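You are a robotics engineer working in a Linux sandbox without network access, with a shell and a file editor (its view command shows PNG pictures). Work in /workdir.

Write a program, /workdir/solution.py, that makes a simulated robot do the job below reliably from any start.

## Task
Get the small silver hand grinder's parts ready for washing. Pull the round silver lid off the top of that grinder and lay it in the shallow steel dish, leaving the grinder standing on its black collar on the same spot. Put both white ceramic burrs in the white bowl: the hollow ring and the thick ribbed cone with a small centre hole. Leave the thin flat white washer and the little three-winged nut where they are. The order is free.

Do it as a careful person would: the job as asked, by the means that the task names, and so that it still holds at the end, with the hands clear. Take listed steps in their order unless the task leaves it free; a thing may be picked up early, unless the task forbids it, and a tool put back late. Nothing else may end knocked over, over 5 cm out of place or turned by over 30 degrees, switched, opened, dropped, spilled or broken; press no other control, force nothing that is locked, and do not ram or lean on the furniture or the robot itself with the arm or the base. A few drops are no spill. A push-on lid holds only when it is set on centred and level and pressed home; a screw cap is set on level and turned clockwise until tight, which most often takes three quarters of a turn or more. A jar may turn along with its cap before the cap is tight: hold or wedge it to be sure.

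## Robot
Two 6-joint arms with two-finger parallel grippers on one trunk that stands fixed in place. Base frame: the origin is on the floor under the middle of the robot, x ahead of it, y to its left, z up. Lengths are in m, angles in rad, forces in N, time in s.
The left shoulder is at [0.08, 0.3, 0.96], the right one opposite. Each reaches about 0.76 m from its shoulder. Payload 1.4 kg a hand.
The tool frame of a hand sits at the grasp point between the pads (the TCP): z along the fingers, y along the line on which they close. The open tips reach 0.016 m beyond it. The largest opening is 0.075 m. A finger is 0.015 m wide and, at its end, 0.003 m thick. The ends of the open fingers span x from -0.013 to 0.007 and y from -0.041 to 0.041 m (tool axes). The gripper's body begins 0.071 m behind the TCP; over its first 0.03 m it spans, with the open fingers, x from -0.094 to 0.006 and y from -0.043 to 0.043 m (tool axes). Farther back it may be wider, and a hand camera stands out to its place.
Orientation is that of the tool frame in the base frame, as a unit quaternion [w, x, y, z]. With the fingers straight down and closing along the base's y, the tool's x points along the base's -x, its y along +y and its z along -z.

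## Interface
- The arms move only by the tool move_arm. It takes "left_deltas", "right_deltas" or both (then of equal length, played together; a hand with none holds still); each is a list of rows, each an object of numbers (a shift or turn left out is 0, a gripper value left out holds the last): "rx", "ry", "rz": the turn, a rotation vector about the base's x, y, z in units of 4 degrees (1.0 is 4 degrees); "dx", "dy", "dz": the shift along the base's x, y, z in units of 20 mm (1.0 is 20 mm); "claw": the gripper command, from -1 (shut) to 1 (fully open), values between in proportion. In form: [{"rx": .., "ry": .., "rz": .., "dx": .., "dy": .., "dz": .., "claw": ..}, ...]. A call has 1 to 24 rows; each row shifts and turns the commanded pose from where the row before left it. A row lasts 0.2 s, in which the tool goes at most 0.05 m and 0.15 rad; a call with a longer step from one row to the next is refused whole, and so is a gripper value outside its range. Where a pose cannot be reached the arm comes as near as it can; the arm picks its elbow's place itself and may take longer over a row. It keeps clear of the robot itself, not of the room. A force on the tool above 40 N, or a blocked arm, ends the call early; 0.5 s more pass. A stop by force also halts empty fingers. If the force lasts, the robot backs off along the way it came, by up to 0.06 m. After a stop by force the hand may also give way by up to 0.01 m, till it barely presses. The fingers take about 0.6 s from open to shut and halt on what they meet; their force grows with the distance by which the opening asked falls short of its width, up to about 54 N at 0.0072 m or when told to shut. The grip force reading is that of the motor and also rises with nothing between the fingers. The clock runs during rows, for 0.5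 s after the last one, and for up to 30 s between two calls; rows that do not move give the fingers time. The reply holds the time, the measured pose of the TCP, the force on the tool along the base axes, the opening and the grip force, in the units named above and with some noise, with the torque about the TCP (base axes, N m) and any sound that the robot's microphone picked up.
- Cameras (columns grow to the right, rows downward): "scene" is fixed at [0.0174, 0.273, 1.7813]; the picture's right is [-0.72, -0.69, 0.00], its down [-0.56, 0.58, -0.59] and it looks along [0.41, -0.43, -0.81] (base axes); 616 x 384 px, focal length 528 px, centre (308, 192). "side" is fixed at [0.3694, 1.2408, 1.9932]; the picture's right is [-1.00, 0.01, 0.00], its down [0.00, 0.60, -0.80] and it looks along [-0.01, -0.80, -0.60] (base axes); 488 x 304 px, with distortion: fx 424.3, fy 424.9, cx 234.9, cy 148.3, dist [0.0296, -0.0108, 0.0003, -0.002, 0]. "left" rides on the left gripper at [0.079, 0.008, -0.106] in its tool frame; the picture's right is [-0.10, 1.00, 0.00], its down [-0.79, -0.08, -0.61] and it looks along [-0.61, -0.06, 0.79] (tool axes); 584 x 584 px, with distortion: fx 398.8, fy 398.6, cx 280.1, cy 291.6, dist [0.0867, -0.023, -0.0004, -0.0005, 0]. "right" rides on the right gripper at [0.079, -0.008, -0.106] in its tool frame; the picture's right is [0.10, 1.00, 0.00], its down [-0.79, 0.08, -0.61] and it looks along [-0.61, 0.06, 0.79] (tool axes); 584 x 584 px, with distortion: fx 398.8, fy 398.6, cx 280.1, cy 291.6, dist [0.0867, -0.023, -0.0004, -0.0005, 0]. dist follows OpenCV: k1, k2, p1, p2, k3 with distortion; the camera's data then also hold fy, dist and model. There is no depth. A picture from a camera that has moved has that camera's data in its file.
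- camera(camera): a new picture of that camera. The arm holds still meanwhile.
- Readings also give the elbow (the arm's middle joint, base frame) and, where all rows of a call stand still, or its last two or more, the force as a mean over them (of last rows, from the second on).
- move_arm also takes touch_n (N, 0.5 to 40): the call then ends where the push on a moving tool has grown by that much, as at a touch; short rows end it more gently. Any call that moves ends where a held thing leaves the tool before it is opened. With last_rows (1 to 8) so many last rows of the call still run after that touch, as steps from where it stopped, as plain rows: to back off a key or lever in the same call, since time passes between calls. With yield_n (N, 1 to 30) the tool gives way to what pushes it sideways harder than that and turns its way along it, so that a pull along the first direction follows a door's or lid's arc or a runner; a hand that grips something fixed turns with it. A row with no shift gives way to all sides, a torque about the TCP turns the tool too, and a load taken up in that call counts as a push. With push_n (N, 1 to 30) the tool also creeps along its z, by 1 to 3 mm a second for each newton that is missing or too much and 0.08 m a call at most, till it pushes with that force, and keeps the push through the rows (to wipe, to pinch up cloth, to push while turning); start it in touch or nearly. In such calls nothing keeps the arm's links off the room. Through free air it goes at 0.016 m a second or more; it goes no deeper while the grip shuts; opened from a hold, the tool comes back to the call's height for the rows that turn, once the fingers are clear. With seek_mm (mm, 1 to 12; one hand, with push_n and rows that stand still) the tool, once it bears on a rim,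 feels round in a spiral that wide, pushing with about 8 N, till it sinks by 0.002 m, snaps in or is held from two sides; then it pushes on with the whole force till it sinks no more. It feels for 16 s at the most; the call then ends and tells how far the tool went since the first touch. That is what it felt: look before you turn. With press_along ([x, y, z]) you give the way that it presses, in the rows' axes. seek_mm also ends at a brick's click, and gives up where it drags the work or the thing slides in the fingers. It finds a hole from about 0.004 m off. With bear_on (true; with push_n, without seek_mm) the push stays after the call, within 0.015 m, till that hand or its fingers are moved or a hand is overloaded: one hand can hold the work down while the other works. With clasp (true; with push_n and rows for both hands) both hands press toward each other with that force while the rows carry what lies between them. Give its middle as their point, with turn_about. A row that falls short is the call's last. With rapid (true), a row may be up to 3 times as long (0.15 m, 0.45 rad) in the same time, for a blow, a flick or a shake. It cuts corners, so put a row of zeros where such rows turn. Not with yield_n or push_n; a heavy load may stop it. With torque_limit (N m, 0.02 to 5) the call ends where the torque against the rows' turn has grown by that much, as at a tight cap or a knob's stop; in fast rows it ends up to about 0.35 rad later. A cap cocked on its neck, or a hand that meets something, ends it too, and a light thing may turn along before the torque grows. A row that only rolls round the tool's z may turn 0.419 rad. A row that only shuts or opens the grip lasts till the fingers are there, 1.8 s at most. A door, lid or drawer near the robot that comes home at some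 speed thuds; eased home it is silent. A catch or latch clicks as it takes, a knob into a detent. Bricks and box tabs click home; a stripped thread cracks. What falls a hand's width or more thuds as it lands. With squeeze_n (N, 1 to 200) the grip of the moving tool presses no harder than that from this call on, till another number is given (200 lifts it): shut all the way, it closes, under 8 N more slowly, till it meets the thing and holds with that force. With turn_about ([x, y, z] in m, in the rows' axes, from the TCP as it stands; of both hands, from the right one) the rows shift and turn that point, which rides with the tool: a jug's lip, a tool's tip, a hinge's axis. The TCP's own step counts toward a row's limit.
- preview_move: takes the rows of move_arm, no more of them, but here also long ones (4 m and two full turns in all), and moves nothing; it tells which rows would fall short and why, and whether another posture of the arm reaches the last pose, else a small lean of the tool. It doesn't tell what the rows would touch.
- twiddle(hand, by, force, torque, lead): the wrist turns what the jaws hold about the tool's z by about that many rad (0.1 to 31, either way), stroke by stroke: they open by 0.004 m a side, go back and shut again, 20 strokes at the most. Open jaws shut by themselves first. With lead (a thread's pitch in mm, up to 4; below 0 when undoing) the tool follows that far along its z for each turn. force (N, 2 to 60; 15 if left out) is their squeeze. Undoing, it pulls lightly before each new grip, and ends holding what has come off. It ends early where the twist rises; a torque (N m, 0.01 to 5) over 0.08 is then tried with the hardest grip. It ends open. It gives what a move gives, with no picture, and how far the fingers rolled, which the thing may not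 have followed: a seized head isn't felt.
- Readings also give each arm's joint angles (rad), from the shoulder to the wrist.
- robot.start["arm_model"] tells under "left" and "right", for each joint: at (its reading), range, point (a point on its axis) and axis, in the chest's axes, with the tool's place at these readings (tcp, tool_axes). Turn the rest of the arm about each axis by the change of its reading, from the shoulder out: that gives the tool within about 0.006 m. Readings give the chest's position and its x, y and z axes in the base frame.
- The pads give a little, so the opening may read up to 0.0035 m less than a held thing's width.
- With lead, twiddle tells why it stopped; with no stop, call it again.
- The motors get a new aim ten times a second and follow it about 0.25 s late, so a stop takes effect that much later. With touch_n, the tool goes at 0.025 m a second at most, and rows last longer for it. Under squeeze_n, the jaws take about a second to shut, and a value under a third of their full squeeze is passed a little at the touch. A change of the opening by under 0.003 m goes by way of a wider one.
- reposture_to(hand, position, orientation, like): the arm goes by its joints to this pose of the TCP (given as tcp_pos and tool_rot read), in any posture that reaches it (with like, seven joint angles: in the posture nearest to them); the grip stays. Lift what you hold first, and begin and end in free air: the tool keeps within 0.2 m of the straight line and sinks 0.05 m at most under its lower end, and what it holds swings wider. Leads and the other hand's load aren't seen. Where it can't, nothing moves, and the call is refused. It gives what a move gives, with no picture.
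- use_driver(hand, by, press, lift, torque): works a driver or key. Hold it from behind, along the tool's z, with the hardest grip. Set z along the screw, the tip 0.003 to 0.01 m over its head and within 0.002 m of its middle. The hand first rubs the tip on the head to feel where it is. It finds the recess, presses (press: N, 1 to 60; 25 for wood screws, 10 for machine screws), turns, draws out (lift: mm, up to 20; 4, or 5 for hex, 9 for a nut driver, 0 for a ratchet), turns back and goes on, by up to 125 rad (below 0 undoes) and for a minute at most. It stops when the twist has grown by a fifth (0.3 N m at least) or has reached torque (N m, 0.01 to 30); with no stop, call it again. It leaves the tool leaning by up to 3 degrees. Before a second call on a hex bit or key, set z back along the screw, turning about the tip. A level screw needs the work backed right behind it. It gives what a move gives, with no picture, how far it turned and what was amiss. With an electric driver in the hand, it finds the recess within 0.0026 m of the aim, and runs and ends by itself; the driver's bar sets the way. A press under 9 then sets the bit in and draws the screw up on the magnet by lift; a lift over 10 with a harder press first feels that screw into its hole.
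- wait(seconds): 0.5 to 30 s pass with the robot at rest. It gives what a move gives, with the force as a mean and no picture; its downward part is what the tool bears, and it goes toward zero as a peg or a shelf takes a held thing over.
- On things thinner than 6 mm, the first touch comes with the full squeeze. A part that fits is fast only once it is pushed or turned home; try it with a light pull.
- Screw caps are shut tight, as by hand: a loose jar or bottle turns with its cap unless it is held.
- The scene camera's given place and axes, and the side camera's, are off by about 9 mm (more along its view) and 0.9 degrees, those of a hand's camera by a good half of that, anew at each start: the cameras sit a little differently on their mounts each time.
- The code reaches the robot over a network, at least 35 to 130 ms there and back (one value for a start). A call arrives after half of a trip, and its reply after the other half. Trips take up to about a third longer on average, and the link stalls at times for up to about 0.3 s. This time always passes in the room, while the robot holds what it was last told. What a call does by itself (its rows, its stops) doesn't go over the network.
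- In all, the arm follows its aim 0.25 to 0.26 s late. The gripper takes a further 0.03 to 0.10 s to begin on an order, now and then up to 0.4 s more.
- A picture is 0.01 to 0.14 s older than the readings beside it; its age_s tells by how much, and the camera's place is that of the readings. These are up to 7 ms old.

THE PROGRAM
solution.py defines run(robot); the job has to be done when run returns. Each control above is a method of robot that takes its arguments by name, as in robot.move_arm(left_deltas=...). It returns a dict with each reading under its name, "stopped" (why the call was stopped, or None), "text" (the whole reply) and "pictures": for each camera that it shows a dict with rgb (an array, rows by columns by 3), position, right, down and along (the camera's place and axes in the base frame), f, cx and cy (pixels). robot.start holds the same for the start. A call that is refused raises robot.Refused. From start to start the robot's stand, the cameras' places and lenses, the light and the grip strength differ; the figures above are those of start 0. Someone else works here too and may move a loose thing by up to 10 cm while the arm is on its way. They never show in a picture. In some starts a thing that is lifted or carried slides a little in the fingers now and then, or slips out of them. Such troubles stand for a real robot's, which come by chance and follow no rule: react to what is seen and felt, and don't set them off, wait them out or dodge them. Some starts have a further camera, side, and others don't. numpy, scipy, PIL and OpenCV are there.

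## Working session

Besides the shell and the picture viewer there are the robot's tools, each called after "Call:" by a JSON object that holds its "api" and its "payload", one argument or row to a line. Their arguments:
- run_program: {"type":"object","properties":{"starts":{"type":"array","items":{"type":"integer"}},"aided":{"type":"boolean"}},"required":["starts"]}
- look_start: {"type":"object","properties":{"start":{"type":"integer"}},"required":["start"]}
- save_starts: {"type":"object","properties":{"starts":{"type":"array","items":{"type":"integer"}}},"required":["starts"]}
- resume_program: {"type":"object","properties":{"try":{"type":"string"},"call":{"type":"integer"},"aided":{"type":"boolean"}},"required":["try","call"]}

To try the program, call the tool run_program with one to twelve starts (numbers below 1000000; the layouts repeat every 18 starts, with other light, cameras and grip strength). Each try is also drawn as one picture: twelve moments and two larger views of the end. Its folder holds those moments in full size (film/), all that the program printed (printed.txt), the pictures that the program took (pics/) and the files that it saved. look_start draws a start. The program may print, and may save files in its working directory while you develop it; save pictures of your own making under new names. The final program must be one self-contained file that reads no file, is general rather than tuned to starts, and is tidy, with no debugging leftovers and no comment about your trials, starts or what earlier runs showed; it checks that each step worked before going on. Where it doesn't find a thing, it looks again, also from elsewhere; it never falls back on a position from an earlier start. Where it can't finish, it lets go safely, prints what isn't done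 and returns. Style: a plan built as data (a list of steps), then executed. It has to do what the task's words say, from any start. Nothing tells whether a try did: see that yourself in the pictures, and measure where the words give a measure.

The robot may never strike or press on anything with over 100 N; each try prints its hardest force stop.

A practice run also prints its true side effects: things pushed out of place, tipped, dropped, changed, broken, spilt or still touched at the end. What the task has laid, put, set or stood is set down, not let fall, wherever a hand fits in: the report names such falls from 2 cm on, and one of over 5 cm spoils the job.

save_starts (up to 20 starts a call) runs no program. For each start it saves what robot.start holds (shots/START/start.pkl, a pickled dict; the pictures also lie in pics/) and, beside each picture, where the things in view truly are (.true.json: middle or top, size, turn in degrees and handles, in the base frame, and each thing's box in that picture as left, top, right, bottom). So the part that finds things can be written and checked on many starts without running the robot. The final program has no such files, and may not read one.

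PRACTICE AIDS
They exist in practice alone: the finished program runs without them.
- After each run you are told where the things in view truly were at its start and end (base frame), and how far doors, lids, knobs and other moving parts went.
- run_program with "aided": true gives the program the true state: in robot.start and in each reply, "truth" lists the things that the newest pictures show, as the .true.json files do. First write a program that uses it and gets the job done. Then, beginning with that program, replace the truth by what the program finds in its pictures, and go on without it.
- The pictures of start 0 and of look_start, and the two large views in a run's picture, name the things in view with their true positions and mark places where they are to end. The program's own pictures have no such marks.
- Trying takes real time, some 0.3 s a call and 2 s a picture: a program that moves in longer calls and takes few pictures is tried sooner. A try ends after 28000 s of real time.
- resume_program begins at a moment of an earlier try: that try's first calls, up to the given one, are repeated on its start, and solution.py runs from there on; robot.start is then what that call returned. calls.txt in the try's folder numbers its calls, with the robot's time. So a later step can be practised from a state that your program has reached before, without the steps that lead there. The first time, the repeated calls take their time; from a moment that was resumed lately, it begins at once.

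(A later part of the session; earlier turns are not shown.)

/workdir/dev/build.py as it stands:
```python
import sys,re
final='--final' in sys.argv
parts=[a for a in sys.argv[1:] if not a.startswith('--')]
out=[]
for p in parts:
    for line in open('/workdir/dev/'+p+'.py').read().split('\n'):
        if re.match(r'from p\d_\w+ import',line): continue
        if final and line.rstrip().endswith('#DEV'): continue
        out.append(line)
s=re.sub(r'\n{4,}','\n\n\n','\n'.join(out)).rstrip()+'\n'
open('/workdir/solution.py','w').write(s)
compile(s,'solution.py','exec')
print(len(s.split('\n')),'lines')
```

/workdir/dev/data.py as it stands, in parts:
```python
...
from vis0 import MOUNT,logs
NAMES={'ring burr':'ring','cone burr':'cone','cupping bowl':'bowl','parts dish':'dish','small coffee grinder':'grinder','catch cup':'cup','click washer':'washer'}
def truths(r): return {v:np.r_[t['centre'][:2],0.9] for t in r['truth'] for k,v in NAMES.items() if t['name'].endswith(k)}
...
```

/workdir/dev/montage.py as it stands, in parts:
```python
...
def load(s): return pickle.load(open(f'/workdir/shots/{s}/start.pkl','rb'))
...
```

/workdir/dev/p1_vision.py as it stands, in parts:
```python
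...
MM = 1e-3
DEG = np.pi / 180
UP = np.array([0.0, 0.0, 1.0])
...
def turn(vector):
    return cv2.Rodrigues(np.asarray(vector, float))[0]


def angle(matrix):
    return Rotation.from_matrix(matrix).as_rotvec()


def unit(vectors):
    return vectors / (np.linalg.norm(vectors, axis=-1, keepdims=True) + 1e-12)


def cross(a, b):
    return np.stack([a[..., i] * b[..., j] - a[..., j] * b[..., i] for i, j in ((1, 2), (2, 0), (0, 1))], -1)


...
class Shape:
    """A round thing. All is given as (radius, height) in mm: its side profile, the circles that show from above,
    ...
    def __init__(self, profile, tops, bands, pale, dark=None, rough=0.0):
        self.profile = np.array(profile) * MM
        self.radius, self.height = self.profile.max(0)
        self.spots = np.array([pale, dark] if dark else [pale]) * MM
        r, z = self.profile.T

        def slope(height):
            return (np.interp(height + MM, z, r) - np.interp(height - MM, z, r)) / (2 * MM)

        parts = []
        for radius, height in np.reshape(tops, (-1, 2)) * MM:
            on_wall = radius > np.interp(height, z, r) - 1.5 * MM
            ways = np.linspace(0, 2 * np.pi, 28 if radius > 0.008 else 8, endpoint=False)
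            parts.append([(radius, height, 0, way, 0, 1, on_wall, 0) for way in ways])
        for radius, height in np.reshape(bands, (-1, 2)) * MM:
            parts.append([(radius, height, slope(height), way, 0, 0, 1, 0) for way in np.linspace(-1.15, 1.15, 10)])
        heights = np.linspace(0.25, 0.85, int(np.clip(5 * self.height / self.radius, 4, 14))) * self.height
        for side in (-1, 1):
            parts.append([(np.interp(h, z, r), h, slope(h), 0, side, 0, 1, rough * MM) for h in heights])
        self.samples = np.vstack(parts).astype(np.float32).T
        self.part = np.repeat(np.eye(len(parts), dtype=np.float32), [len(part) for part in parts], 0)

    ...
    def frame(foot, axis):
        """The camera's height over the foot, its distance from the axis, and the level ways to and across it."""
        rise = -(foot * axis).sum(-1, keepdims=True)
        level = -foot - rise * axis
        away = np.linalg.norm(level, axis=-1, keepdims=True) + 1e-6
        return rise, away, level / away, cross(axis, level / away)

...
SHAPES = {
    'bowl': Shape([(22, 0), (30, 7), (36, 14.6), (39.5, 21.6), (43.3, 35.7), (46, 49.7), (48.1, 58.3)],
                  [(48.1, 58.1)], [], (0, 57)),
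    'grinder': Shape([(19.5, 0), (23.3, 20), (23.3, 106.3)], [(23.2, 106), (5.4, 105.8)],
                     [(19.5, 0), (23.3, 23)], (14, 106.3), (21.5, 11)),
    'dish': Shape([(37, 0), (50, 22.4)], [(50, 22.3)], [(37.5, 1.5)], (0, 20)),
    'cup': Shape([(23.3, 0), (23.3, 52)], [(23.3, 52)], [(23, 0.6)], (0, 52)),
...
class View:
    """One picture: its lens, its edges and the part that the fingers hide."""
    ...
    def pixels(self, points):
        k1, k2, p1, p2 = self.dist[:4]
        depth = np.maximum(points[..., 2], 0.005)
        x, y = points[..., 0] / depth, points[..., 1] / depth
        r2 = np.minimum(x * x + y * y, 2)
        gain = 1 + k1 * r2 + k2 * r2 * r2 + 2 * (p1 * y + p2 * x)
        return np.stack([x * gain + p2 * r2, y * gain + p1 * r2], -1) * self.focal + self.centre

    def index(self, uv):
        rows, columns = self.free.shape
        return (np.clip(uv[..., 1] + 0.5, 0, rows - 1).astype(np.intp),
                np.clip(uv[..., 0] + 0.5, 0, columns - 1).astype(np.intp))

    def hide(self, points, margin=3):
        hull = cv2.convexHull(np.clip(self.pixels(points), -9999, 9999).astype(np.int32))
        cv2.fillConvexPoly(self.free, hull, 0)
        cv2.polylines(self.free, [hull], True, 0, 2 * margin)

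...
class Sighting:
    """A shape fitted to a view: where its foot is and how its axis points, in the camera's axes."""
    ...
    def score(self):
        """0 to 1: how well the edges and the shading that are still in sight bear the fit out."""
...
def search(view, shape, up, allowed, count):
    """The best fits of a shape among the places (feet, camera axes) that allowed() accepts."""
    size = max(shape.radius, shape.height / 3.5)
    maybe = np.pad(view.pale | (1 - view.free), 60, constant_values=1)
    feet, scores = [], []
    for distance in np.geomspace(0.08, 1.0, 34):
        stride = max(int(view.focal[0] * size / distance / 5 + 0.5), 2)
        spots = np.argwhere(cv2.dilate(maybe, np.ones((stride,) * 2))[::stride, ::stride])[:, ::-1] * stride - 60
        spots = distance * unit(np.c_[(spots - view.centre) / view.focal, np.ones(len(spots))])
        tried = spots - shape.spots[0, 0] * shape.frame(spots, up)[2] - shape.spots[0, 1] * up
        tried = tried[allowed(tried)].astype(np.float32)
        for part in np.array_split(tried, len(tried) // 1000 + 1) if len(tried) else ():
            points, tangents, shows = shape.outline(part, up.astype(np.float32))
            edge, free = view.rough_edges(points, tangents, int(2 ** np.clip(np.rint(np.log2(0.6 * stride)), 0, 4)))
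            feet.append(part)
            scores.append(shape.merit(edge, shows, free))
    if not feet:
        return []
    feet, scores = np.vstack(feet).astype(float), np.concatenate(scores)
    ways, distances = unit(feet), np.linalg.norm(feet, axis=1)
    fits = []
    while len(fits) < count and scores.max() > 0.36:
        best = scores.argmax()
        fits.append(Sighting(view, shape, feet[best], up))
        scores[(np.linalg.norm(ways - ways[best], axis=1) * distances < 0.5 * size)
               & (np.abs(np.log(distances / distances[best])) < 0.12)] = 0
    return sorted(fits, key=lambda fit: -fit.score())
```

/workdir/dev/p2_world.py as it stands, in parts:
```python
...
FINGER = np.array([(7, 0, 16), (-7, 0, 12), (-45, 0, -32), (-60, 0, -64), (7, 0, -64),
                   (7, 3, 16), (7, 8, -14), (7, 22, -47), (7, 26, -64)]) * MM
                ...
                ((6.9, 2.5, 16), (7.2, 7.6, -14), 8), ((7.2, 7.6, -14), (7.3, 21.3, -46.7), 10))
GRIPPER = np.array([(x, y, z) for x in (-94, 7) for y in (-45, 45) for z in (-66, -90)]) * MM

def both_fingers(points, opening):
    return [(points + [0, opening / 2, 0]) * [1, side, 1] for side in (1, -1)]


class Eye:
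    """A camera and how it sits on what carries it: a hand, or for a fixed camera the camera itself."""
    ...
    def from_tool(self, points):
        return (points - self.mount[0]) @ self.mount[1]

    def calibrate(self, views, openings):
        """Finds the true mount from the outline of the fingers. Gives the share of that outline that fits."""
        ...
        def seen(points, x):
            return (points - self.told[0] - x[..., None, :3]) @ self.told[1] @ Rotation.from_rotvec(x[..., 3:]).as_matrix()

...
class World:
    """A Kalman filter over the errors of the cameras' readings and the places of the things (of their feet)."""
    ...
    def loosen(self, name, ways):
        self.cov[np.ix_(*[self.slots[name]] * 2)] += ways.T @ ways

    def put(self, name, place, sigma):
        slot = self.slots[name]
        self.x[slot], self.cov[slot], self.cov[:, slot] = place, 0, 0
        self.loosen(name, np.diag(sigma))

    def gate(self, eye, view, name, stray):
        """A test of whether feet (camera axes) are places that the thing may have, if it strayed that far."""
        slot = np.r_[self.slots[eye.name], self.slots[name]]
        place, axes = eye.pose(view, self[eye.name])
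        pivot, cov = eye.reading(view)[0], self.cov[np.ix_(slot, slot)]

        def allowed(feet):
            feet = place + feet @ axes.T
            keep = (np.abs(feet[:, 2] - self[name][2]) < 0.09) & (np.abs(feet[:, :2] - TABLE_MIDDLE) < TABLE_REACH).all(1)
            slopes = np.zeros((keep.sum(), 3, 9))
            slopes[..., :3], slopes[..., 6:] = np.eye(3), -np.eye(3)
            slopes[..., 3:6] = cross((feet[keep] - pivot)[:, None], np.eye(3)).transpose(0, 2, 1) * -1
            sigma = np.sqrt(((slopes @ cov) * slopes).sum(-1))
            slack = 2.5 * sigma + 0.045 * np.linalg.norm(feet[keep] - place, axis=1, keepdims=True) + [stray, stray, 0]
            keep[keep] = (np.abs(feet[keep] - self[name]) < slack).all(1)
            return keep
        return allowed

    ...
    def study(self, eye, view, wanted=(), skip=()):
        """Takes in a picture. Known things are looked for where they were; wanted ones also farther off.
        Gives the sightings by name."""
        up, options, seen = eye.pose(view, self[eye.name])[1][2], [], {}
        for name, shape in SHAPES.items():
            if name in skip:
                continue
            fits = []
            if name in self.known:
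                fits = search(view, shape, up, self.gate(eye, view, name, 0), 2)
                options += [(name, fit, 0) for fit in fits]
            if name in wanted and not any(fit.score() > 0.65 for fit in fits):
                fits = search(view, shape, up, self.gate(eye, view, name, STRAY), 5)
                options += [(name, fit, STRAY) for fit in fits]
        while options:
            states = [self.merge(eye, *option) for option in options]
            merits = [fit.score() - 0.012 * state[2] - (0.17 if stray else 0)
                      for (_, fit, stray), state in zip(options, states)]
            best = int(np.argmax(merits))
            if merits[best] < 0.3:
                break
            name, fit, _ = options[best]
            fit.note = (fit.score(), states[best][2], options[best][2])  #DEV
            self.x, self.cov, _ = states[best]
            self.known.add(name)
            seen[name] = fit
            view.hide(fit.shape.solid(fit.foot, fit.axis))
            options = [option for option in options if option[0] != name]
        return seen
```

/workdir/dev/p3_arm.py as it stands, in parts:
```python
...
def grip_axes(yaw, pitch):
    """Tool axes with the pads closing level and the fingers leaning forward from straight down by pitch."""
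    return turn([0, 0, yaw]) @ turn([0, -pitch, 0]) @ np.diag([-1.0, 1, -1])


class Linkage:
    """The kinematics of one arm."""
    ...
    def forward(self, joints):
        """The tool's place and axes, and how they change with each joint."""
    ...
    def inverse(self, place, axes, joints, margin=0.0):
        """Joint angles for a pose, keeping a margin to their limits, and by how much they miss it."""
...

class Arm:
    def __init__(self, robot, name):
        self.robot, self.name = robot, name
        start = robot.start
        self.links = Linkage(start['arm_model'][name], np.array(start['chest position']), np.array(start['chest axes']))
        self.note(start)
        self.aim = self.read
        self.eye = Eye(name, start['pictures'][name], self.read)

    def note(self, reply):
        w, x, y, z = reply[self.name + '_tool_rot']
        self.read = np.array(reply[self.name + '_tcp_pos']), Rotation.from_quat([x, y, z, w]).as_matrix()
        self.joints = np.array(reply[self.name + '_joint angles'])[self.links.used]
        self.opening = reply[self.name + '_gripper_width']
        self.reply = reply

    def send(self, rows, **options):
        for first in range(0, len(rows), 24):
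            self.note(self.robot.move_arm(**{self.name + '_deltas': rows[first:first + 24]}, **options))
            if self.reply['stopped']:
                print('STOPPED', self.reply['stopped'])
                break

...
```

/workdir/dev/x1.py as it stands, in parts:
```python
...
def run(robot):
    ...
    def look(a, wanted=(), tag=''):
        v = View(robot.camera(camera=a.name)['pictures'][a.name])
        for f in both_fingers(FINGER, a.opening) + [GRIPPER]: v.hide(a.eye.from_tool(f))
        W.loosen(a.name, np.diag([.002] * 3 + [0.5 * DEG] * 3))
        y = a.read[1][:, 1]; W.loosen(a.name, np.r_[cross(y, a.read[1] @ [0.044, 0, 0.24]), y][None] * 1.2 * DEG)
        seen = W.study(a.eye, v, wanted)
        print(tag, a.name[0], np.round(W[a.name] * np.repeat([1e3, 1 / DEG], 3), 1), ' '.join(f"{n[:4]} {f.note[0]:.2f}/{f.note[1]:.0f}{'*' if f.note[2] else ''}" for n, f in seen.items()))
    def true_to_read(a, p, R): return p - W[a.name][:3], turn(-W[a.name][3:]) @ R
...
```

View /workdir/dev/z.png

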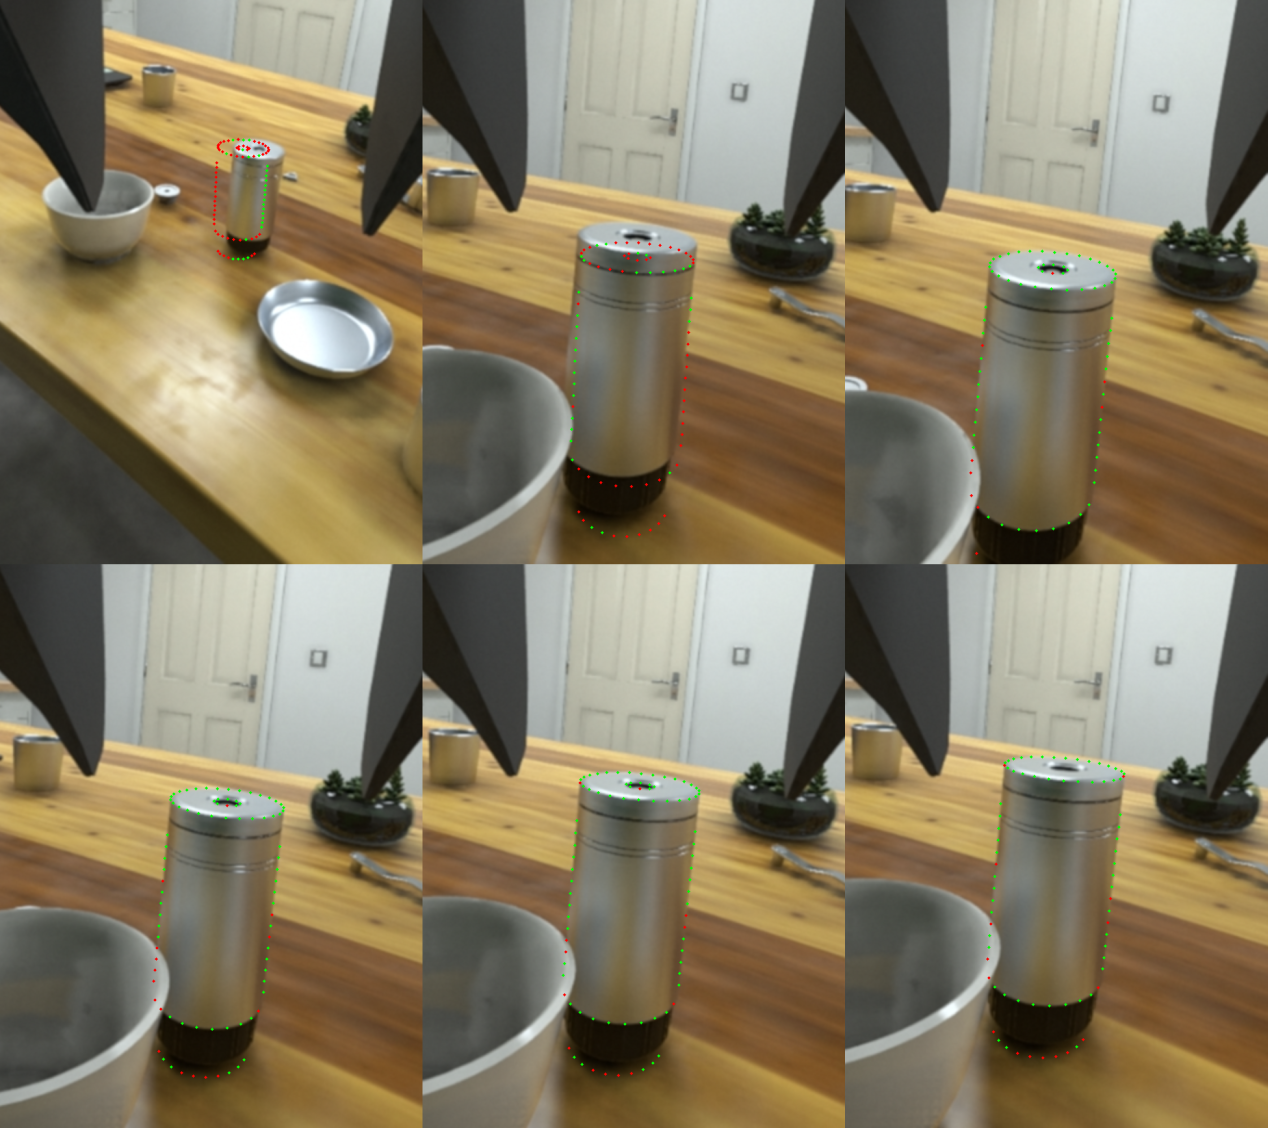

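```bash
cd /workdir/dev && cat > a4.py <<'E'
import sys,pickle
from p3_arm import *
from data import truths,draw
from scipy.optimize import least_squares
np.set_printoptions(precision=2,suppress=True,linewidth=220)
fits=[]
for run,h in (('004_start0','right'),('004_start1','right')):
  log=pickle.load(open(f'/workdir/runs/{run}/log.pkl','rb'))
  class R: start=log[0][2]
  a=Arm(R,h);W=World([a.eye]);vs=[];ws=[];k=0;ims=[]
  for n,kw,r in log[1:]:
    if n=='move_arm': a.note(r)
    if n=='camera' and kw['camera']==a.name:
        v=View(r['pictures'][a.name]);k+=1
        if k<=2:
            vs.append(v);ws.append(a.opening)
            if k==2:a.eye.calibrate(vs,ws)
            continue
        if k>4 and k%3: continue
        for f in both_fingers(FINGER, a.opening) + [GRIPPER]: v.hide(a.eye.from_tool(f))
        for nm,p in truths(r).items():
            if nm in('ring','cone','grinder','washer'): W.put(nm,p,[0.0004]*3);W.known.add(nm)
        W.loosen(a.name, np.diag([.001] * 3 + [0.3 * DEG] * 3))
        fr=v.free.copy();seen=W.study(a.eye,v);v.free=fr
        if 'grinder' in seen and seen['grinder'].score()>0.68: fits.append(seen['grinder'])
  del log
print(len(fits))
pickle.dump(fits,open('gfits.pkl','wb'))
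# unwrap: mean brightness over (z) on the near side of the cylinder
zs=np.arange(-6,112,0.25)*MM;P=[]
for f in fits:
    rise,away,ah,ac=Shape.frame(f.foot,f.axis);w=np.linspace(-0.6,0.6,25)[:,None]
    pts=f.foot+0.0233*(np.cos(w)*ah+np.sin(w)*ac)[None]+zs[:,None,None]*f.axis
    uv=f.view.pixels(pts);L=map_coordinates(f.view.rgb.mean(2),(uv[...,1],uv[...,0]),order=1).mean(1);P.append(L)
    print(round(float(rise[0]),3),round(float(away[0]),3),end=' | ')
im=np.repeat(np.array(P).T[::-1],30,1);im=cv2.resize(im,None,fx=1,fy=2).astype(np.uint8);im=cv2.cvtColor(im,cv2.COLOR_GRAY2BGR)
for z in range(0,112,5): y=int((111.75-z)*8+1);cv2.line(im,(0,y),(12,y),(0,0,255));cv2.putText(im,str(z),(14,y+4),0,.4,(0,255,255))
f=fits[-1];c=cv2.resize(f.view.rgb[::-1,::-1,::-1].copy(),None,fx=4,fy=4,interpolation=cv2.INTER_CUBIC)
u=(583-f.view.pixels(f.foot+f.axis*0.09))*4;x,y=u.astype(int)
c=c[max(y-300,0):,max(x-300,0):][:im.shape[0],:600]
cv2.imwrite('z.png',np.hstack([im[:c.shape[0]],c]))
E
python3 a4.py
```

```text
21
0.277 0.354 | 0.198 0.176 | 0.202 0.174 | 0.196 0.171 | 0.199 0.179 | 0.209 0.175 | 0.212 0.175 | 0.197 0.173 | 0.185 0.172 | 0.203 0.175 | 0.194 0.181 | 0.2 0.161 | 0.157 0.197 | 0.165 0.189 | 0.158 0.201 | 0.165 0.2 | 0.159 0.204 | 0.173 0.199 | 0.158 0.198 | 0.146 0.198 | 0.162 0.199 | 
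```

View /workdir/dev/z.png

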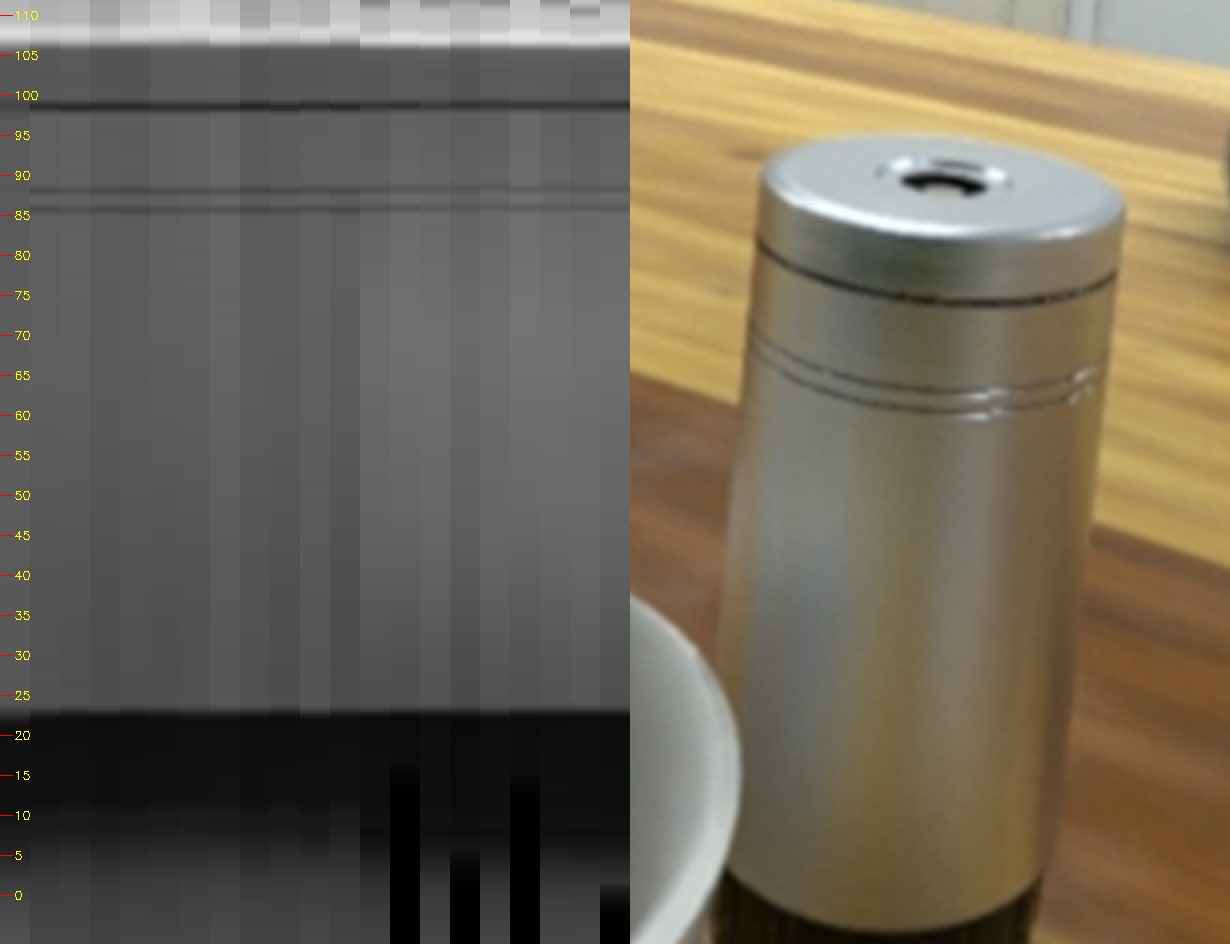

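```bash
cd /workdir/dev && python3 - <<'E'
s=open('p1_vision.py').read()
s=s.replace("""    'grinder': Shape([(19.5, 0), (23.3, 20), (23.3, 106.3)], [(23.2, 106), (5.4, 105.8)],
                     [(19.5, 0), (23.3, 23)], (14, 106.3), (21.5, 11)),
""","""    'grinder': Shape([(17, 0), (23.3, 20), (23.3, 106.3)], [(23.2, 106), (5.4, 105.8)],
                     [(23.3, 23), (23.3, 98.7)], (14, 106.3), (21, 15), 0.3),
""")
s=s.replace("parts.append([(radius, height, slope(height), way, 0, 0, 1, 0) for","parts.append([(radius, height, slope(height), way, 0, 0, 1, rough * MM) for")
s=s.replace("< 0.5 * size)\n               & (np.abs(np.log(distances / distances[best])) < 0.12)] = 0","< 0.3 * size)\n               & (np.abs(np.log(distances / distances[best])) < 0.12)] = 0")
open('p1_vision.py','w').write(s)
s=open('p2_world.py').read()
s=s.replace("""        up, options, seen = eye.pose(view, self[eye.name])[1][2], [], {}
""","""        place, axes = eye.pose(view, self[eye.name])
        up, options, seen = axes[2], [], {}
""")
s=s.replace("""                fits = search(view, shape, up, self.gate(eye, view, name, 0), 2)
""","""                foot = (self[name] - place) @ axes
                fits = [Sighting(view, shape, foot, up)] if view.free[view.index(view.pixels(foot + up * shape.height))] else []
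                fits += search(view, shape, up, self.gate(eye, view, name, 0), 3)
""")
open('p2_world.py','w').write(s)
s=open('p3_arm.py').read()
s=s[:s.index('class Arm:')]+'''def blend(first, second, share):
    return first[0] + share * (second[0] - first[0]), turn(share * angle(second[1] @ first[1].T)) @ first[1]


def gap(first, second):
    """The distance between two poses, a turn counting as the way that it moves the wrist."""
    return max(np.linalg.norm(second[0] - first[0]), 0.15 * np.linalg.norm(angle(second[1] @ first[1].T)))


class Arm:
    """One arm. Its poses are true ones: the readings corrected by what the cameras have shown."""

    def __init__(self, robot, name):
        self.robot, self.name, start = robot, name, robot.start
        self.links = Linkage(start['arm_model'][name], np.array(start['chest position']), np.array(start['chest axes']))
        self.note(start)
        self.aim, self.error = self.read, np.zeros(6)
        self.eye = Eye(name, start['pictures'][name], self.read)
        self.lag = np.outer([-1, 1], [0.004, 0.007, 0.010, 0.005, 0.004, 0.004])    # by direction and joint

    def note(self, reply):
        w, x, y, z = reply[self.name + '_tool_rot']
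        self.read = np.array(reply[self.name + '_tcp_pos']), Rotation.from_quat([x, y, z, w]).as_matrix()
        self.joints = np.array(reply[self.name + '_joint angles'])[self.links.used]
        self.opening, self.stopped = reply[self.name + '_gripper_width'], reply['stopped']
        self.force = np.array(reply[self.name + '_wrist_force'])  #DEV

    @property
    def pose(self):
        return self.read[0] + self.error[:3], turn(self.error[3:]) @ self.read[1]

    def as_read(self, pose):
        return pose[0] - self.error[:3], turn(-self.error[3:]) @ pose[1]

    def outward(self, place):
        return unit((place - self.links.points[0]) * [1, 1, 0])

    def reaches(self, pose, spare=0.012):
        place, axes = self.as_read(pose)
        return self.links.inverse(place + spare * self.outward(place), axes, self.joints, 0.04)[1] < MM

    def send(self, rows, **options):
        for first in range(0, len(rows), 24):
            reply = self.robot.move_arm(**{self.name + '_deltas': rows[first:first + 24]}, **options)
            self.note(reply)
            if self.stopped or 'out of reach' in reply['text']:
                print('  HALT', self.name, self.stopped, [k for k in reply if 'reach' in k])  #DEV
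                self.aim = self.read
                return False
        return True

    def move(self, *poses, stride=0.03, **options):
        """Goes through poses in straight lines. Each joint is aimed past its goal by what friction holds it back."""
        way = [self.read] + [self.as_read(pose) for pose in poses]
        now, aimed, goal = (self.links.inverse(*pose, self.joints)[0] for pose in (self.read, self.aim, way[-1]))
        last = goal - self.links.inverse(*blend(way[-1], way[-2], min(0.015 / (gap(*way[-2:]) + 1e-9), 1)), goal)[0]
        moves = np.abs(last) > 0.0015
        rising, each = np.where(moves, last > 0, goal > now).astype(int), np.arange(len(goal))
        aimed = np.where(moves | (np.abs(goal - now) > 0.0015), goal + self.lag[rising, each], aimed)
        rows = []
        for pose in way[1:-1] + [self.links.forward(aimed)[:2]]:
            count = int(gap(self.aim, pose) / min(stride, 0.02 if angle_between(self.aim, pose) > 0.1 else 1)) + 1
            step = np.r_[(pose[0] - self.aim[0]) / 0.02, angle(pose[1] @ self.aim[1].T) / (4 * DEG)] / count
            rows += [dict(zip(('dx', 'dy', 'dz', 'rx', 'ry', 'rz'), step.tolist()))] * count
            self.aim = pose
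        if not self.send(rows, **options):
            return False
        end = self.links.inverse(*self.read, self.joints)[0]
        sure = moves & (np.abs(end - now) > 0.004) & (np.abs(aimed - end) < 0.035)
        self.lag[rising, each] += 0.6 * sure * (aimed - end - self.lag[rising, each])
        return True

    def settle(self, pose, within=MM, stride=0.008):
        """Goes to a pose and corrects what the readings then still lack."""
        for _ in range(4):
            if gap(self.pose, pose) < within:
                break
            if not self.move(pose, stride=stride):
                return False
            print('    settle', np.round((self.pose[0] - pose[0]) * 1e3, 1), np.round(angle(self.pose[1] @ pose[1].T) / DEG, 1), self.force)  #DEV
        return gap(self.pose, pose) < 3 * within

    def claw(self, opening, **options):
        self.send([{'claw': float(np.clip(2 * opening / WIDEST - 1, -1, 1))}], **options)
'''
s=s.replace("count = int(gap(self.aim, pose) / min(stride, 0.02 if angle_between(self.aim, pose) > 0.1 else 1)) + 1\n            step = np.r_[(pose[0] - self.aim[0]) / 0.02, angle(pose[1] @ self.aim[1].T) / (4 * DEG)] / count",
"shift, spin = pose[0] - self.aim[0], angle(pose[1] @ self.aim[1].T)\n            count = int(max(np.linalg.norm(shift), 0.3 * np.linalg.norm(spin)) / stride) + 1\n            step = np.r_[shift / 0.02, spin / (4 * DEG)] / count")
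open('p3_arm.py','w').write(s)
s=open('p2_world.py').read()
s=s.replace("GRIPPER = ","WIDEST = 0.075\nGRIPPER = ")
open('p2_world.py','w').write(s)
E
cat > x2.py <<'E'
from p3_arm import *
DZ = {0: 0.5, 1: 0.5, 2: -2.5}


def run(robot):
    arms = {n: Arm(robot, n) for n in ('left', 'right')}
    W = World([a.eye for a in arms.values()])
    def look(a, wanted=(), tag=''):
        v = View(robot.camera(camera=a.name)['pictures'][a.name])
        for f in both_fingers(FINGER, a.opening) + [GRIPPER]: v.hide(a.eye.from_tool(f))
        W.loosen(a.name, np.diag([.002] * 3 + [0.5 * DEG] * 3))
        y = a.read[1][:, 1]; W.loosen(a.name, np.r_[cross(y, a.read[1] @ [0.044, 0, 0.24]), y][None] * 0.7 * DEG)
        seen = W.study(a.eye, v, wanted)
        for b in arms.values(): b.error = W[b.name]
        print(len(LOG.log) - 1, tag, a.name[0], np.round(W[a.name] * np.repeat([1e3, 1 / DEG], 3), 1), ' '.join(f"{n[:4]} {f.note[0]:.2f}/{f.note[1]:.0f}{'*' if f.note[2] else ''}" for n, f in seen.items()))
    for a, s in zip(arms.values(), (1, -1)):
        a.move((np.r_[a.pose[0][:2], 1.05], grip_axes(0, 10 * DEG)), (np.array([0.36, 0.23 * s, 1.12]), grip_axes(-30 * s * DEG, 28 * DEG)))
        vs, ws = [], []
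        for w in (0.038, 0.075):
            a.claw(w); vs.append(View(robot.camera(camera=a.name)['pictures'][a.name])); ws.append(a.opening)
        print('calib', a.eye.calibrate(vs, ws))
        look(a, SHAPES, 'survey')
    a, L = arms['right'], arms['left']
    d = a.outward(W['grinder']); yaw = np.arctan2(d[1], d[0])
    dz = DZ[int(os.getcwd().split('start')[-1]) % 3] * MM
    def grasp(pitch, up=0, back=0):
        R = grip_axes(yaw, pitch)
        return W['grinder'] + UP * (0.099 + dz + up) - R @ [0.007, 0, 0.016] - back * d, R
    for pitch in np.arange(20, 70, 2) * DEG:
        if a.reaches(grasp(pitch, 0.03)): break
    print('pitch', pitch / DEG, 'dz', dz)
    a.move(grasp(pitch, 0.05, 0.04)); look(a, ['grinder'], 'hover')
    a.settle(grasp(pitch, 0.02, 0.01)); look(a, ['grinder'], 'near')
    a.settle(grasp(pitch)); look(a, ['grinder'], 'at')
    print('miss', (a.pose[0] - grasp(pitch)[0]) * 1e3)
    a.settle(grasp(pitch)); robot.camera(camera='left')
    a.claw(0, squeeze_n=25); print('shut', a.opening, LOG.log[-1][2]['right_gripper_force']); robot.camera(camera='right')
    p, R = a.pose
    for up in (4, 8, 12, 18, 30):
        a.move((p + UP * up * MM, R), stride=0.003)
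        r = LOG.log[-1][2]
        T = {t['name']: t['centre'] for t in robot.camera(camera='right')['truth']}
        print(up, (a.pose[0] - p) * 1e3, a.force, a.opening, T.get('small grinder lid'), T.get('small coffee grinder'), [l for l in r['text'].split('\n') if ':' not in l or 'sound' in l])
    robot.camera(camera='left')
import os
E
python3 build.py p1_vision p2_world p3_arm x2 logger
```

```text
629 lines
```

Call:
{"api": "run_program", "payload": {
  "starts": [0,1,2],
  "aided": true
}}

```text
start 0: the program ran to its end; ended at 45 s after 40 calls; force stops 0; side effects: grinder was pushed out of place; grinder lid is still touched; picture: runs/005_start0/film.png
truly, at the start (base frame, m): small coffee grinder middle [0.53, -0.07, 0.961], turned 90.0 degrees; small grinder cone burr middle [0.54, 0.05, 0.908], turned 90.0 degrees; white cupping bowl middle [0.43, 0.03, 0.929], turned 90.0 degrees; small grinder ring burr middle [0.5, 0.13, 0.907], turned 90.0 degrees; dark roast jar lid middle [0.4, -0.64, 0.996], turned 90.0 degrees; dark roast jar middle [0.4, -0.64, 0.947], turned 90.0 degrees; small grinder catch cup middle [0.415, -0.296, 0.926], turned 90.0 degrees; plunger middle [0.449, 0.605, 1.023], turned 110.0 degrees; coffee press middle [0.44, 0.63, 0.986], turned 110.0 degrees; light roast jar lid middle [0.44, -0.75, 0.996], turned 90.0 degrees; steel parts dish middle [0.46, -0.19, 0.912], turned 90.0 degrees; light roast jar middle [0.44, -0.75, 0.947], turned 90.0 degrees; small grinder lid middle [0.53, -0.07, 1.0], turned 90.0 degrees
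truly, at the end (base frame, m): small coffee grinder middle [0.53, -0.07, 0.993], turned 90.0 degrees; small grinder cone burr middle [0.54, 0.05, 0.908], turned 90.0 degrees; white cupping bowl middle [0.43, 0.03, 0.929], turned 90.0 degrees; small grinder ring burr middle [0.5, 0.13, 0.907], turned 90.0 degrees; small grinder lid middle [0.529, -0.07, 1.033], turned 90.0 degrees; steel parts dish middle [0.46, -0.19, 0.912], turned 90.0 degrees; small grinder click washer middle [0.675, 0.008, 0.902], turned 105.0 degrees; small grinder adjustment nut middle [0.705, -0.012, 0.903], turned 130.0 degrees; small grinder crank knob middle [0.748, -0.169, 0.923], turned to -0.0 degrees (shut 0.0, open 360.0); small grinder catch cup middle [0.415, -0.296, 0.926], turned 90.0 degrees; small grinder crank handle middle [0.767, -0.121, 0.902], turned -112.0 degrees; glass succulent planter middle [0.9, -0.05, 0.942], turned 90.0 degrees; plunger middle [0.449, 0.605, 1.023], turned 110.0 degrees; coffee press middle [0.44, 0.63, 0.986], turned 110.0 degrees
truly, parts that move: small grinder crank knob turns from 0 (shut) to 360 (open) degrees: -0 at the start, -0 to -0 on the way, -0 at the end
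calib 0.9722222222222222
6 survey l [ 1.3 -0.9 11.5 -1.7 -4.9 -0. ] ring 0.88/4* cone 0.86/1* bowl 0.83/1* wash 0.70/2* grin 0.68/1*
calib 0.9791666666666666
12 survey r [ 2.7  0.4 -7.2 -0.8  2.5 -3.1] cone 0.92/2 grin 0.72/1 bowl 0.71/3 dish 0.76/1*
pitch 34.0 dz 0.0005
14 hover r [ 2.1  1.2 -7.7 -1.   2.2 -3.5] grin 0.91/0 cone 0.84/0 ring 0.54/1
    settle [0.9 0.1 1.5] [ 0.3 -0.1  0.1] [-1.6  0.1  0.8]
    settle [ 0.1  1.  -2.2] [-0.3  0.   0. ] [6.  2.6 2.5]
    settle [-1.1 -1.9 -2.6] [-0.3  0.5 -0.1] [-1.1 -1.  -1.8]
    settle [-0.   1.4  0.5] [-0.  -0.2  0.3] [6.5 2.1 4.1]
19 near r [ 1.7  2.4 -8.1 -1.1  2.3 -3.7] grin 0.90/0 cone 0.80/0 ring 0.50/0
    settle [-0.2  0.2  2.8] [ 0.1 -0.3 -0.1] [0.6 0.4 2.9]
    settle [0.  0.8 0.5] [ 0.1 -0.2 -0.1] [0.4 0.5 3. ]
22 at r [ 1.1  3.6 -7.7 -1.1  2.4 -3.7] grin 0.91/0 cone 0.81/0
miss [-0.561   2.1612  0.9154]
    settle [-0.8  1.  -4.6] [-0.2  0.4 -0.2] [-9.6 -4.3 -5.3]
    settle [-1.4  0.4 -1.7] [-0.1  0.4  0.2] [6.3 4.1 2.8]
    settle [-1.4  0.4 -2.1] [-0.1  0.5 -0. ] [-6.7 -1.8 -4.1]
    settle [-1.4  0.5 -1.8] [-0.1  0.5  0.1] [ 1.8  0.9 -0.4]
shut 0.0456 20.6
4 [-1.  -0.5  0. ] [ 0.9  0.5 -0.4] 0.0456 [0.529, -0.07, 1.0] [0.529, -0.07, 0.961] []
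8 [-1.8 -1.2  1.8] [-7.1 -3.2 -5.1] 0.0456 [0.528, -0.071, 1.002] [0.527, -0.071, 0.963] []
12 [-1.3 -0.6  6.7] [-6.1 -2.3 -4.8] 0.0456 [0.528, -0.07, 1.007] [0.528, -0.071, 0.967] []
18 [ 0.7  0.2 16.3] [1.8 0.8 0.1] 0.0456 [0.53, -0.07, 1.016] [0.53, -0.07, 0.976] []
30 [-0.3 -0.3 33. ] [-5.8 -2.8 -5.9] 0.0456 [0.529, -0.07, 1.033] [0.53, -0.07, 0.993] []

start 1: the program ran to its end; ended at 50 s after 39 calls; force stops 0; side effects: none; picture: runs/005_start1/film.png
truly, at the start (base frame, m): small coffee grinder middle [0.63, -0.07, 0.961], turned 90.0 degrees; small grinder cone burr middle [0.64, 0.05, 0.908], turned 90.0 degrees; white cupping bowl middle [0.53, 0.03, 0.929], turned 90.0 degrees; small grinder ring burr middle [0.6, 0.13, 0.907], turned 90.0 degrees; small grinder catch cup middle [0.515, -0.296, 0.926], turned 90.0 degrees; steel parts dish middle [0.56, -0.19, 0.912], turned 90.0 degrees; dark roast jar middle [0.5, -0.64, 0.947], turned 90.0 degrees; coffee press middle [0.54, 0.63, 0.986], turned 110.0 degrees; dark roast jar lid middle [0.5, -0.64, 0.996], turned 90.0 degrees; small grinder lid middle [0.63, -0.07, 1.0], turned 90.0 degrees; plunger middle [0.549, 0.605, 1.023], turned 110.0 degrees
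truly, at the end (base frame, m): small coffee grinder middle [0.629, -0.071, 0.961], turned 87.0 degrees; small grinder cone burr middle [0.64, 0.05, 0.908], turned 90.0 degrees; white cupping bowl middle [0.53, 0.03, 0.929], turned 90.0 degrees; small grinder ring burr middle [0.6, 0.13, 0.907], turned 90.0 degrees; small grinder lid middle [0.629, -0.071, 1.0], turned 87.0 degrees; steel parts dish middle [0.56, -0.19, 0.912], turned 90.0 degrees; small grinder click washer middle [0.775, 0.008, 0.902], turned 105.0 degrees; small grinder adjustment nut middle [0.805, -0.012, 0.903], turned 130.0 degrees; small grinder crank knob middle [0.848, -0.169, 0.923], turned to -0.0 degrees (shut 0.0, open 360.0); small grinder catch cup middle [0.515, -0.296, 0.926], turned 90.0 degrees; small grinder crank handle middle [0.867, -0.121, 0.902], turned -112.0 degrees; glass succulent planter middle [1.0, -0.05, 0.942], turned 90.0 degrees; plunger middle [0.549, 0.605, 1.023], turned 110.0 degrees
truly, parts that move: small grinder crank knob turns from 0 (shut) to 360 (open) degrees: -0 at the start, -0 to -0 on the way, -0 at the end
calib 1.0
6 survey l [-0.8  0.5 -1.4  0.1  3.1 -0.1] cone 0.87/1* ring 0.85/1* cup 0.80/2* grin 0.77/1* bowl 0.70/0* wash 0.64/1*
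calib 0.9861111111111112
12 survey r [-1.9  1.   1.3 -2.3 -0.7  1.6] bowl 0.89/1 cone 0.86/1 cup 0.68/0 grin 0.58/1 dish 0.73/1*
pitch 50.0 dz 0.0005
14 hover r [ 3.2  0.3 -1.7 -3.1 -0.6  3.3] cone 0.88/5 grin 0.72/1
    settle [-0.5 -0.3  0.8] [-0.1  0.1 -0.1] [-5.8 -3.4 -2.1]
16 near r [ 3.   1.  -2.  -3.5 -0.5  3.2] cone 0.88/1 grin 0.79/0
    settle [ 1.  -0.8  3.5] [ 0.1 -0.6 -0.2] [-1.5  0.2  0.6]
    settle [-0.9 -1.3 -4.3] [-0.4  0.6 -0.1] [-4.5 -1.6 -1.5]
    settle [2.4 0.1 2. ] [ 0.4 -0.1  0.1] [3.9 3.1 2. ]
    settle [ 1.1  1.4 -0.3] [ 0.2 -0.   0.1] [5.4 2.2 3. ]
21 at r [ 1.4  1.6 -2.7 -3.7 -1.3  3.2] cone 0.89/1 grin 0.77/9
miss [-0.9485  2.3919 -0.8   ]
    settle [-0.8 -0.2 -2.7] [-0.2  0.7  0.1] [-3.2 -1.6 -0.4]
    settle [ 0.8 -1.1 -0.6] [-0.   0.2 -0.1] [ 3.3  1.3 -0.3]
    settle [0.1 1.6 0. ] [0.  0.1 0.1] [-8.7 -3.3 -4.2]
    settle [ 1.9 -0.7  0.5] [-0.1 -0.3  0.2] [5.9 1.7 1.6]
shut 0.0457 22.5
4 [-1.6 -0.5 -0.5] [-7.9 -2.5 -0.7] 0.0457 [0.628, -0.071, 1.0] [0.628, -0.071, 0.961] []
8 [-1.  -0.2  0. ] [-4.6 -1.6 -0.2] 0.0457 [0.629, -0.071, 1.0] [0.628, -0.071, 0.961] []
12 [-3.  -1.8  1.8] [-13.2  -4.5  -1. ] 0.0457 [0.627, -0.072, 1.002] [0.625, -0.073, 0.963] []
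18 [-1.4  0.1 13. ] [-9.8 -4.4 -5.5] 0.0457 [0.629, -0.071, 1.013] [0.628, -0.071, 0.974] []
  HALT right stopped in row 6 (right hand): the held thing left the tool; the commanded pose is now the measured one []
30 [ 3.4  1.8 33.8] [-12.5  -3.8  -6. ] 0.0212 [0.629, -0.071, 1.0] [0.629, -0.071, 0.961] []

start 2: the program ran to its end; ended at 47 s after 40 calls; force stops 0; side effects: grinder was pushed out of place; grinder lid is still touched; picture: runs/005_start2/film.png
truly, at the start (base frame, m): small coffee grinder middle [0.58, -0.07, 0.961], turned 90.0 degrees; small grinder cone burr middle [0.59, 0.05, 0.908], turned 90.0 degrees; white cupping bowl middle [0.48, 0.03, 0.929], turned 90.0 degrees; small grinder ring burr middle [0.55, 0.13, 0.907], turned 90.0 degrees; small grinder catch cup middle [0.465, -0.296, 0.926], turned 90.0 degrees; steel parts dish middle [0.51, -0.19, 0.912], turned 90.0 degrees; small grinder lid middle [0.58, -0.07, 1.0], turned 90.0 degrees; coffee press middle [0.49, 0.63, 0.986], turned 110.0 degrees; dark roast jar lid middle [0.45, -0.64, 0.996], turned 90.0 degrees; plunger middle [0.499, 0.605, 1.023], turned 110.0 degrees
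truly, at the end (base frame, m): small coffee grinder middle [0.581, -0.069, 0.988], turned 89.0 degrees; small grinder cone burr middle [0.59, 0.05, 0.908], turned 90.0 degrees; white cupping bowl middle [0.48, 0.03, 0.929], turned 90.0 degrees; small grinder ring burr middle [0.55, 0.13, 0.907], turned 90.0 degrees; small grinder lid middle [0.581, -0.069, 1.027], turned 89.0 degrees; steel parts dish middle [0.51, -0.19, 0.912], turned 90.0 degrees; small grinder click washer middle [0.725, 0.008, 0.902], turned 105.0 degrees; small grinder adjustment nut middle [0.755, -0.012, 0.903], turned 130.0 degrees; small grinder crank knob middle [0.798, -0.169, 0.923], turned to -0.0 degrees (shut 0.0, open 360.0); small grinder catch cup middle [0.465, -0.296, 0.926], turned 90.0 degrees; small grinder crank handle middle [0.817, -0.121, 0.902], turned -112.0 degrees; glass succulent planter middle [0.95, -0.05, 0.942], turned 90.0 degrees; plunger middle [0.499, 0.605, 1.023], turned 110.0 degrees; coffee press middle [0.49, 0.63, 0.986], turned 110.0 degrees
truly, parts that move: small grinder crank knob turns from 0 (shut) to 360 (open) degrees: -0 at the start, -0 to -0 on the way, -0 at the end
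calib 0.9722222222222222
6 survey l [ 0.4 -0.3  6.1 -0.4 -2.3 -0.1] ring 0.88/1* cone 0.85/0* bowl 0.72/1* wash 0.71/1* grin 0.65/1* dish 0.57/1*
calib 0.9583333333333334
12 survey r [ 3.   1.8 -0.8 -2.3  2.1 -0.5] cone 0.90/2 dish 0.72/1 bowl 0.72/3 grin 0.67/0 wash 0.58/2* cup 0.71/16*
pitch 40.0 dz -0.0025
14 hover r [ 1.2  0.9 -5.8 -2.2  1.8 -0.5] grin 0.85/2 cone 0.81/0 ring 0.38/1
    settle [-0.4  0.3  2.5] [ 0.3 -0.5  0.1] [-9.1 -4.5 -4.1]
    settle [0.8 0.5 2.2] [ 0.2 -0.3 -0. ] [-2.2  0.  -0.2]
    settle [ -2.4  -1.1 -12.8] [-1.   1.9 -0.3] [-3.  -1.5 -0.4]
    settle [2.3 2.8 6. ] [ 0.6 -1.   0.3] [-1.  -1.2 -1.5]
19 near r [ 0.9  1.4 -7.8 -2.2  1.6 -0.6] grin 0.79/1 cone 0.75/0
    settle [-1.2 -0.9 -6.9] [-0.4  0.7 -0.1] [-4.2 -2.4 -1.4]
    settle [-0.4 -0.2 -6. ] [-0.4  0.7 -0.1] [-11.5  -4.7  -5.3]
    settle [ 0.6 -0.4 -2.4] [-0.1  0.4 -0.1] [ 4.   2.8 -0.2]
    settle [ 0.7 -0.1  0.8] [ 0.1 -0.3 -0.2] [7.9 4.1 3.4]
24 at r [-0.1  2.7 -7.9 -2.2  1.6 -0.6] grin 0.85/1 cone 0.85/0
miss [-0.2591  1.3167  0.679 ]
    settle [-1.2  0.  -3.6] [-0.3  0.6 -0.1] [-6.  -0.8 -0.6]
    settle [ 0.2  0.1 -0.5] [ 0.   0.3 -0.1] [8.4 3.1 2. ]
shut 0.0455 23.0
4 [-0.4 -0.6 -0.3] [-1.6 -0.1 -0.2] 0.0455 [0.579, -0.069, 1.0] [0.579, -0.07, 0.961] []
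8 [-3.2  0.1  0.1] [-3.  -1.4  0.3] 0.0455 [0.577, -0.071, 1.0] [0.576, -0.071, 0.961] []
12 [ 0.2 -0.6  5.6] [9.1 4.1 3.7] 0.0455 [0.579, -0.07, 1.004] [0.578, -0.07, 0.965] []
18 [-0.6  0.1 14.2] [3.1 1.6 0.2] 0.0455 [0.579, -0.07, 1.014] [0.579, -0.07, 0.974] []
30 [ 1.   0.8 27.1] [-5.4 -2.1 -4.5] 0.0455 [0.581, -0.069, 1.027] [0.581, -0.069, 0.988] []
```

```bash
cd /workdir && ls runs/005_start1/pics | grep png | tr '\n' ' '; python3 - <<'E'
import sys; sys.path.insert(0,'dev')
import cv2,numpy as np,glob
ims=[]
for s in (0,1,2):
    R=sorted(glob.glob(f'runs/005_start{s}/pics/*right.png'));L=sorted(glob.glob(f'runs/005_start{s}/pics/*left.png'))
    row=[cv2.imread(R[-6])[::-1,::-1][180:480,150:450],cv2.imread(R[-2])[::-1,::-1][180:480,150:450],cv2.imread(L[-2])[::-1,::-1][150:450,200:500]]
    ims.append(np.hstack([cv2.resize(i,(420,420),interpolation=cv2.INTER_CUBIC) for i in row]))
cv2.imwrite('dev/z.png',np.vstack(ims))
E
```

```text
000_left.png 000_right.png 000_scene.png 000_side.png 003_left.png 006_left.png 007_left.png 011_right.png 013_right.png 014_right.png 017_right.png 019_right.png 025_right.png 031_left.png 034_right.png 036_right.png 038_right.png 040_right.png 043_right.png 045_right.png 046_left.png 
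```

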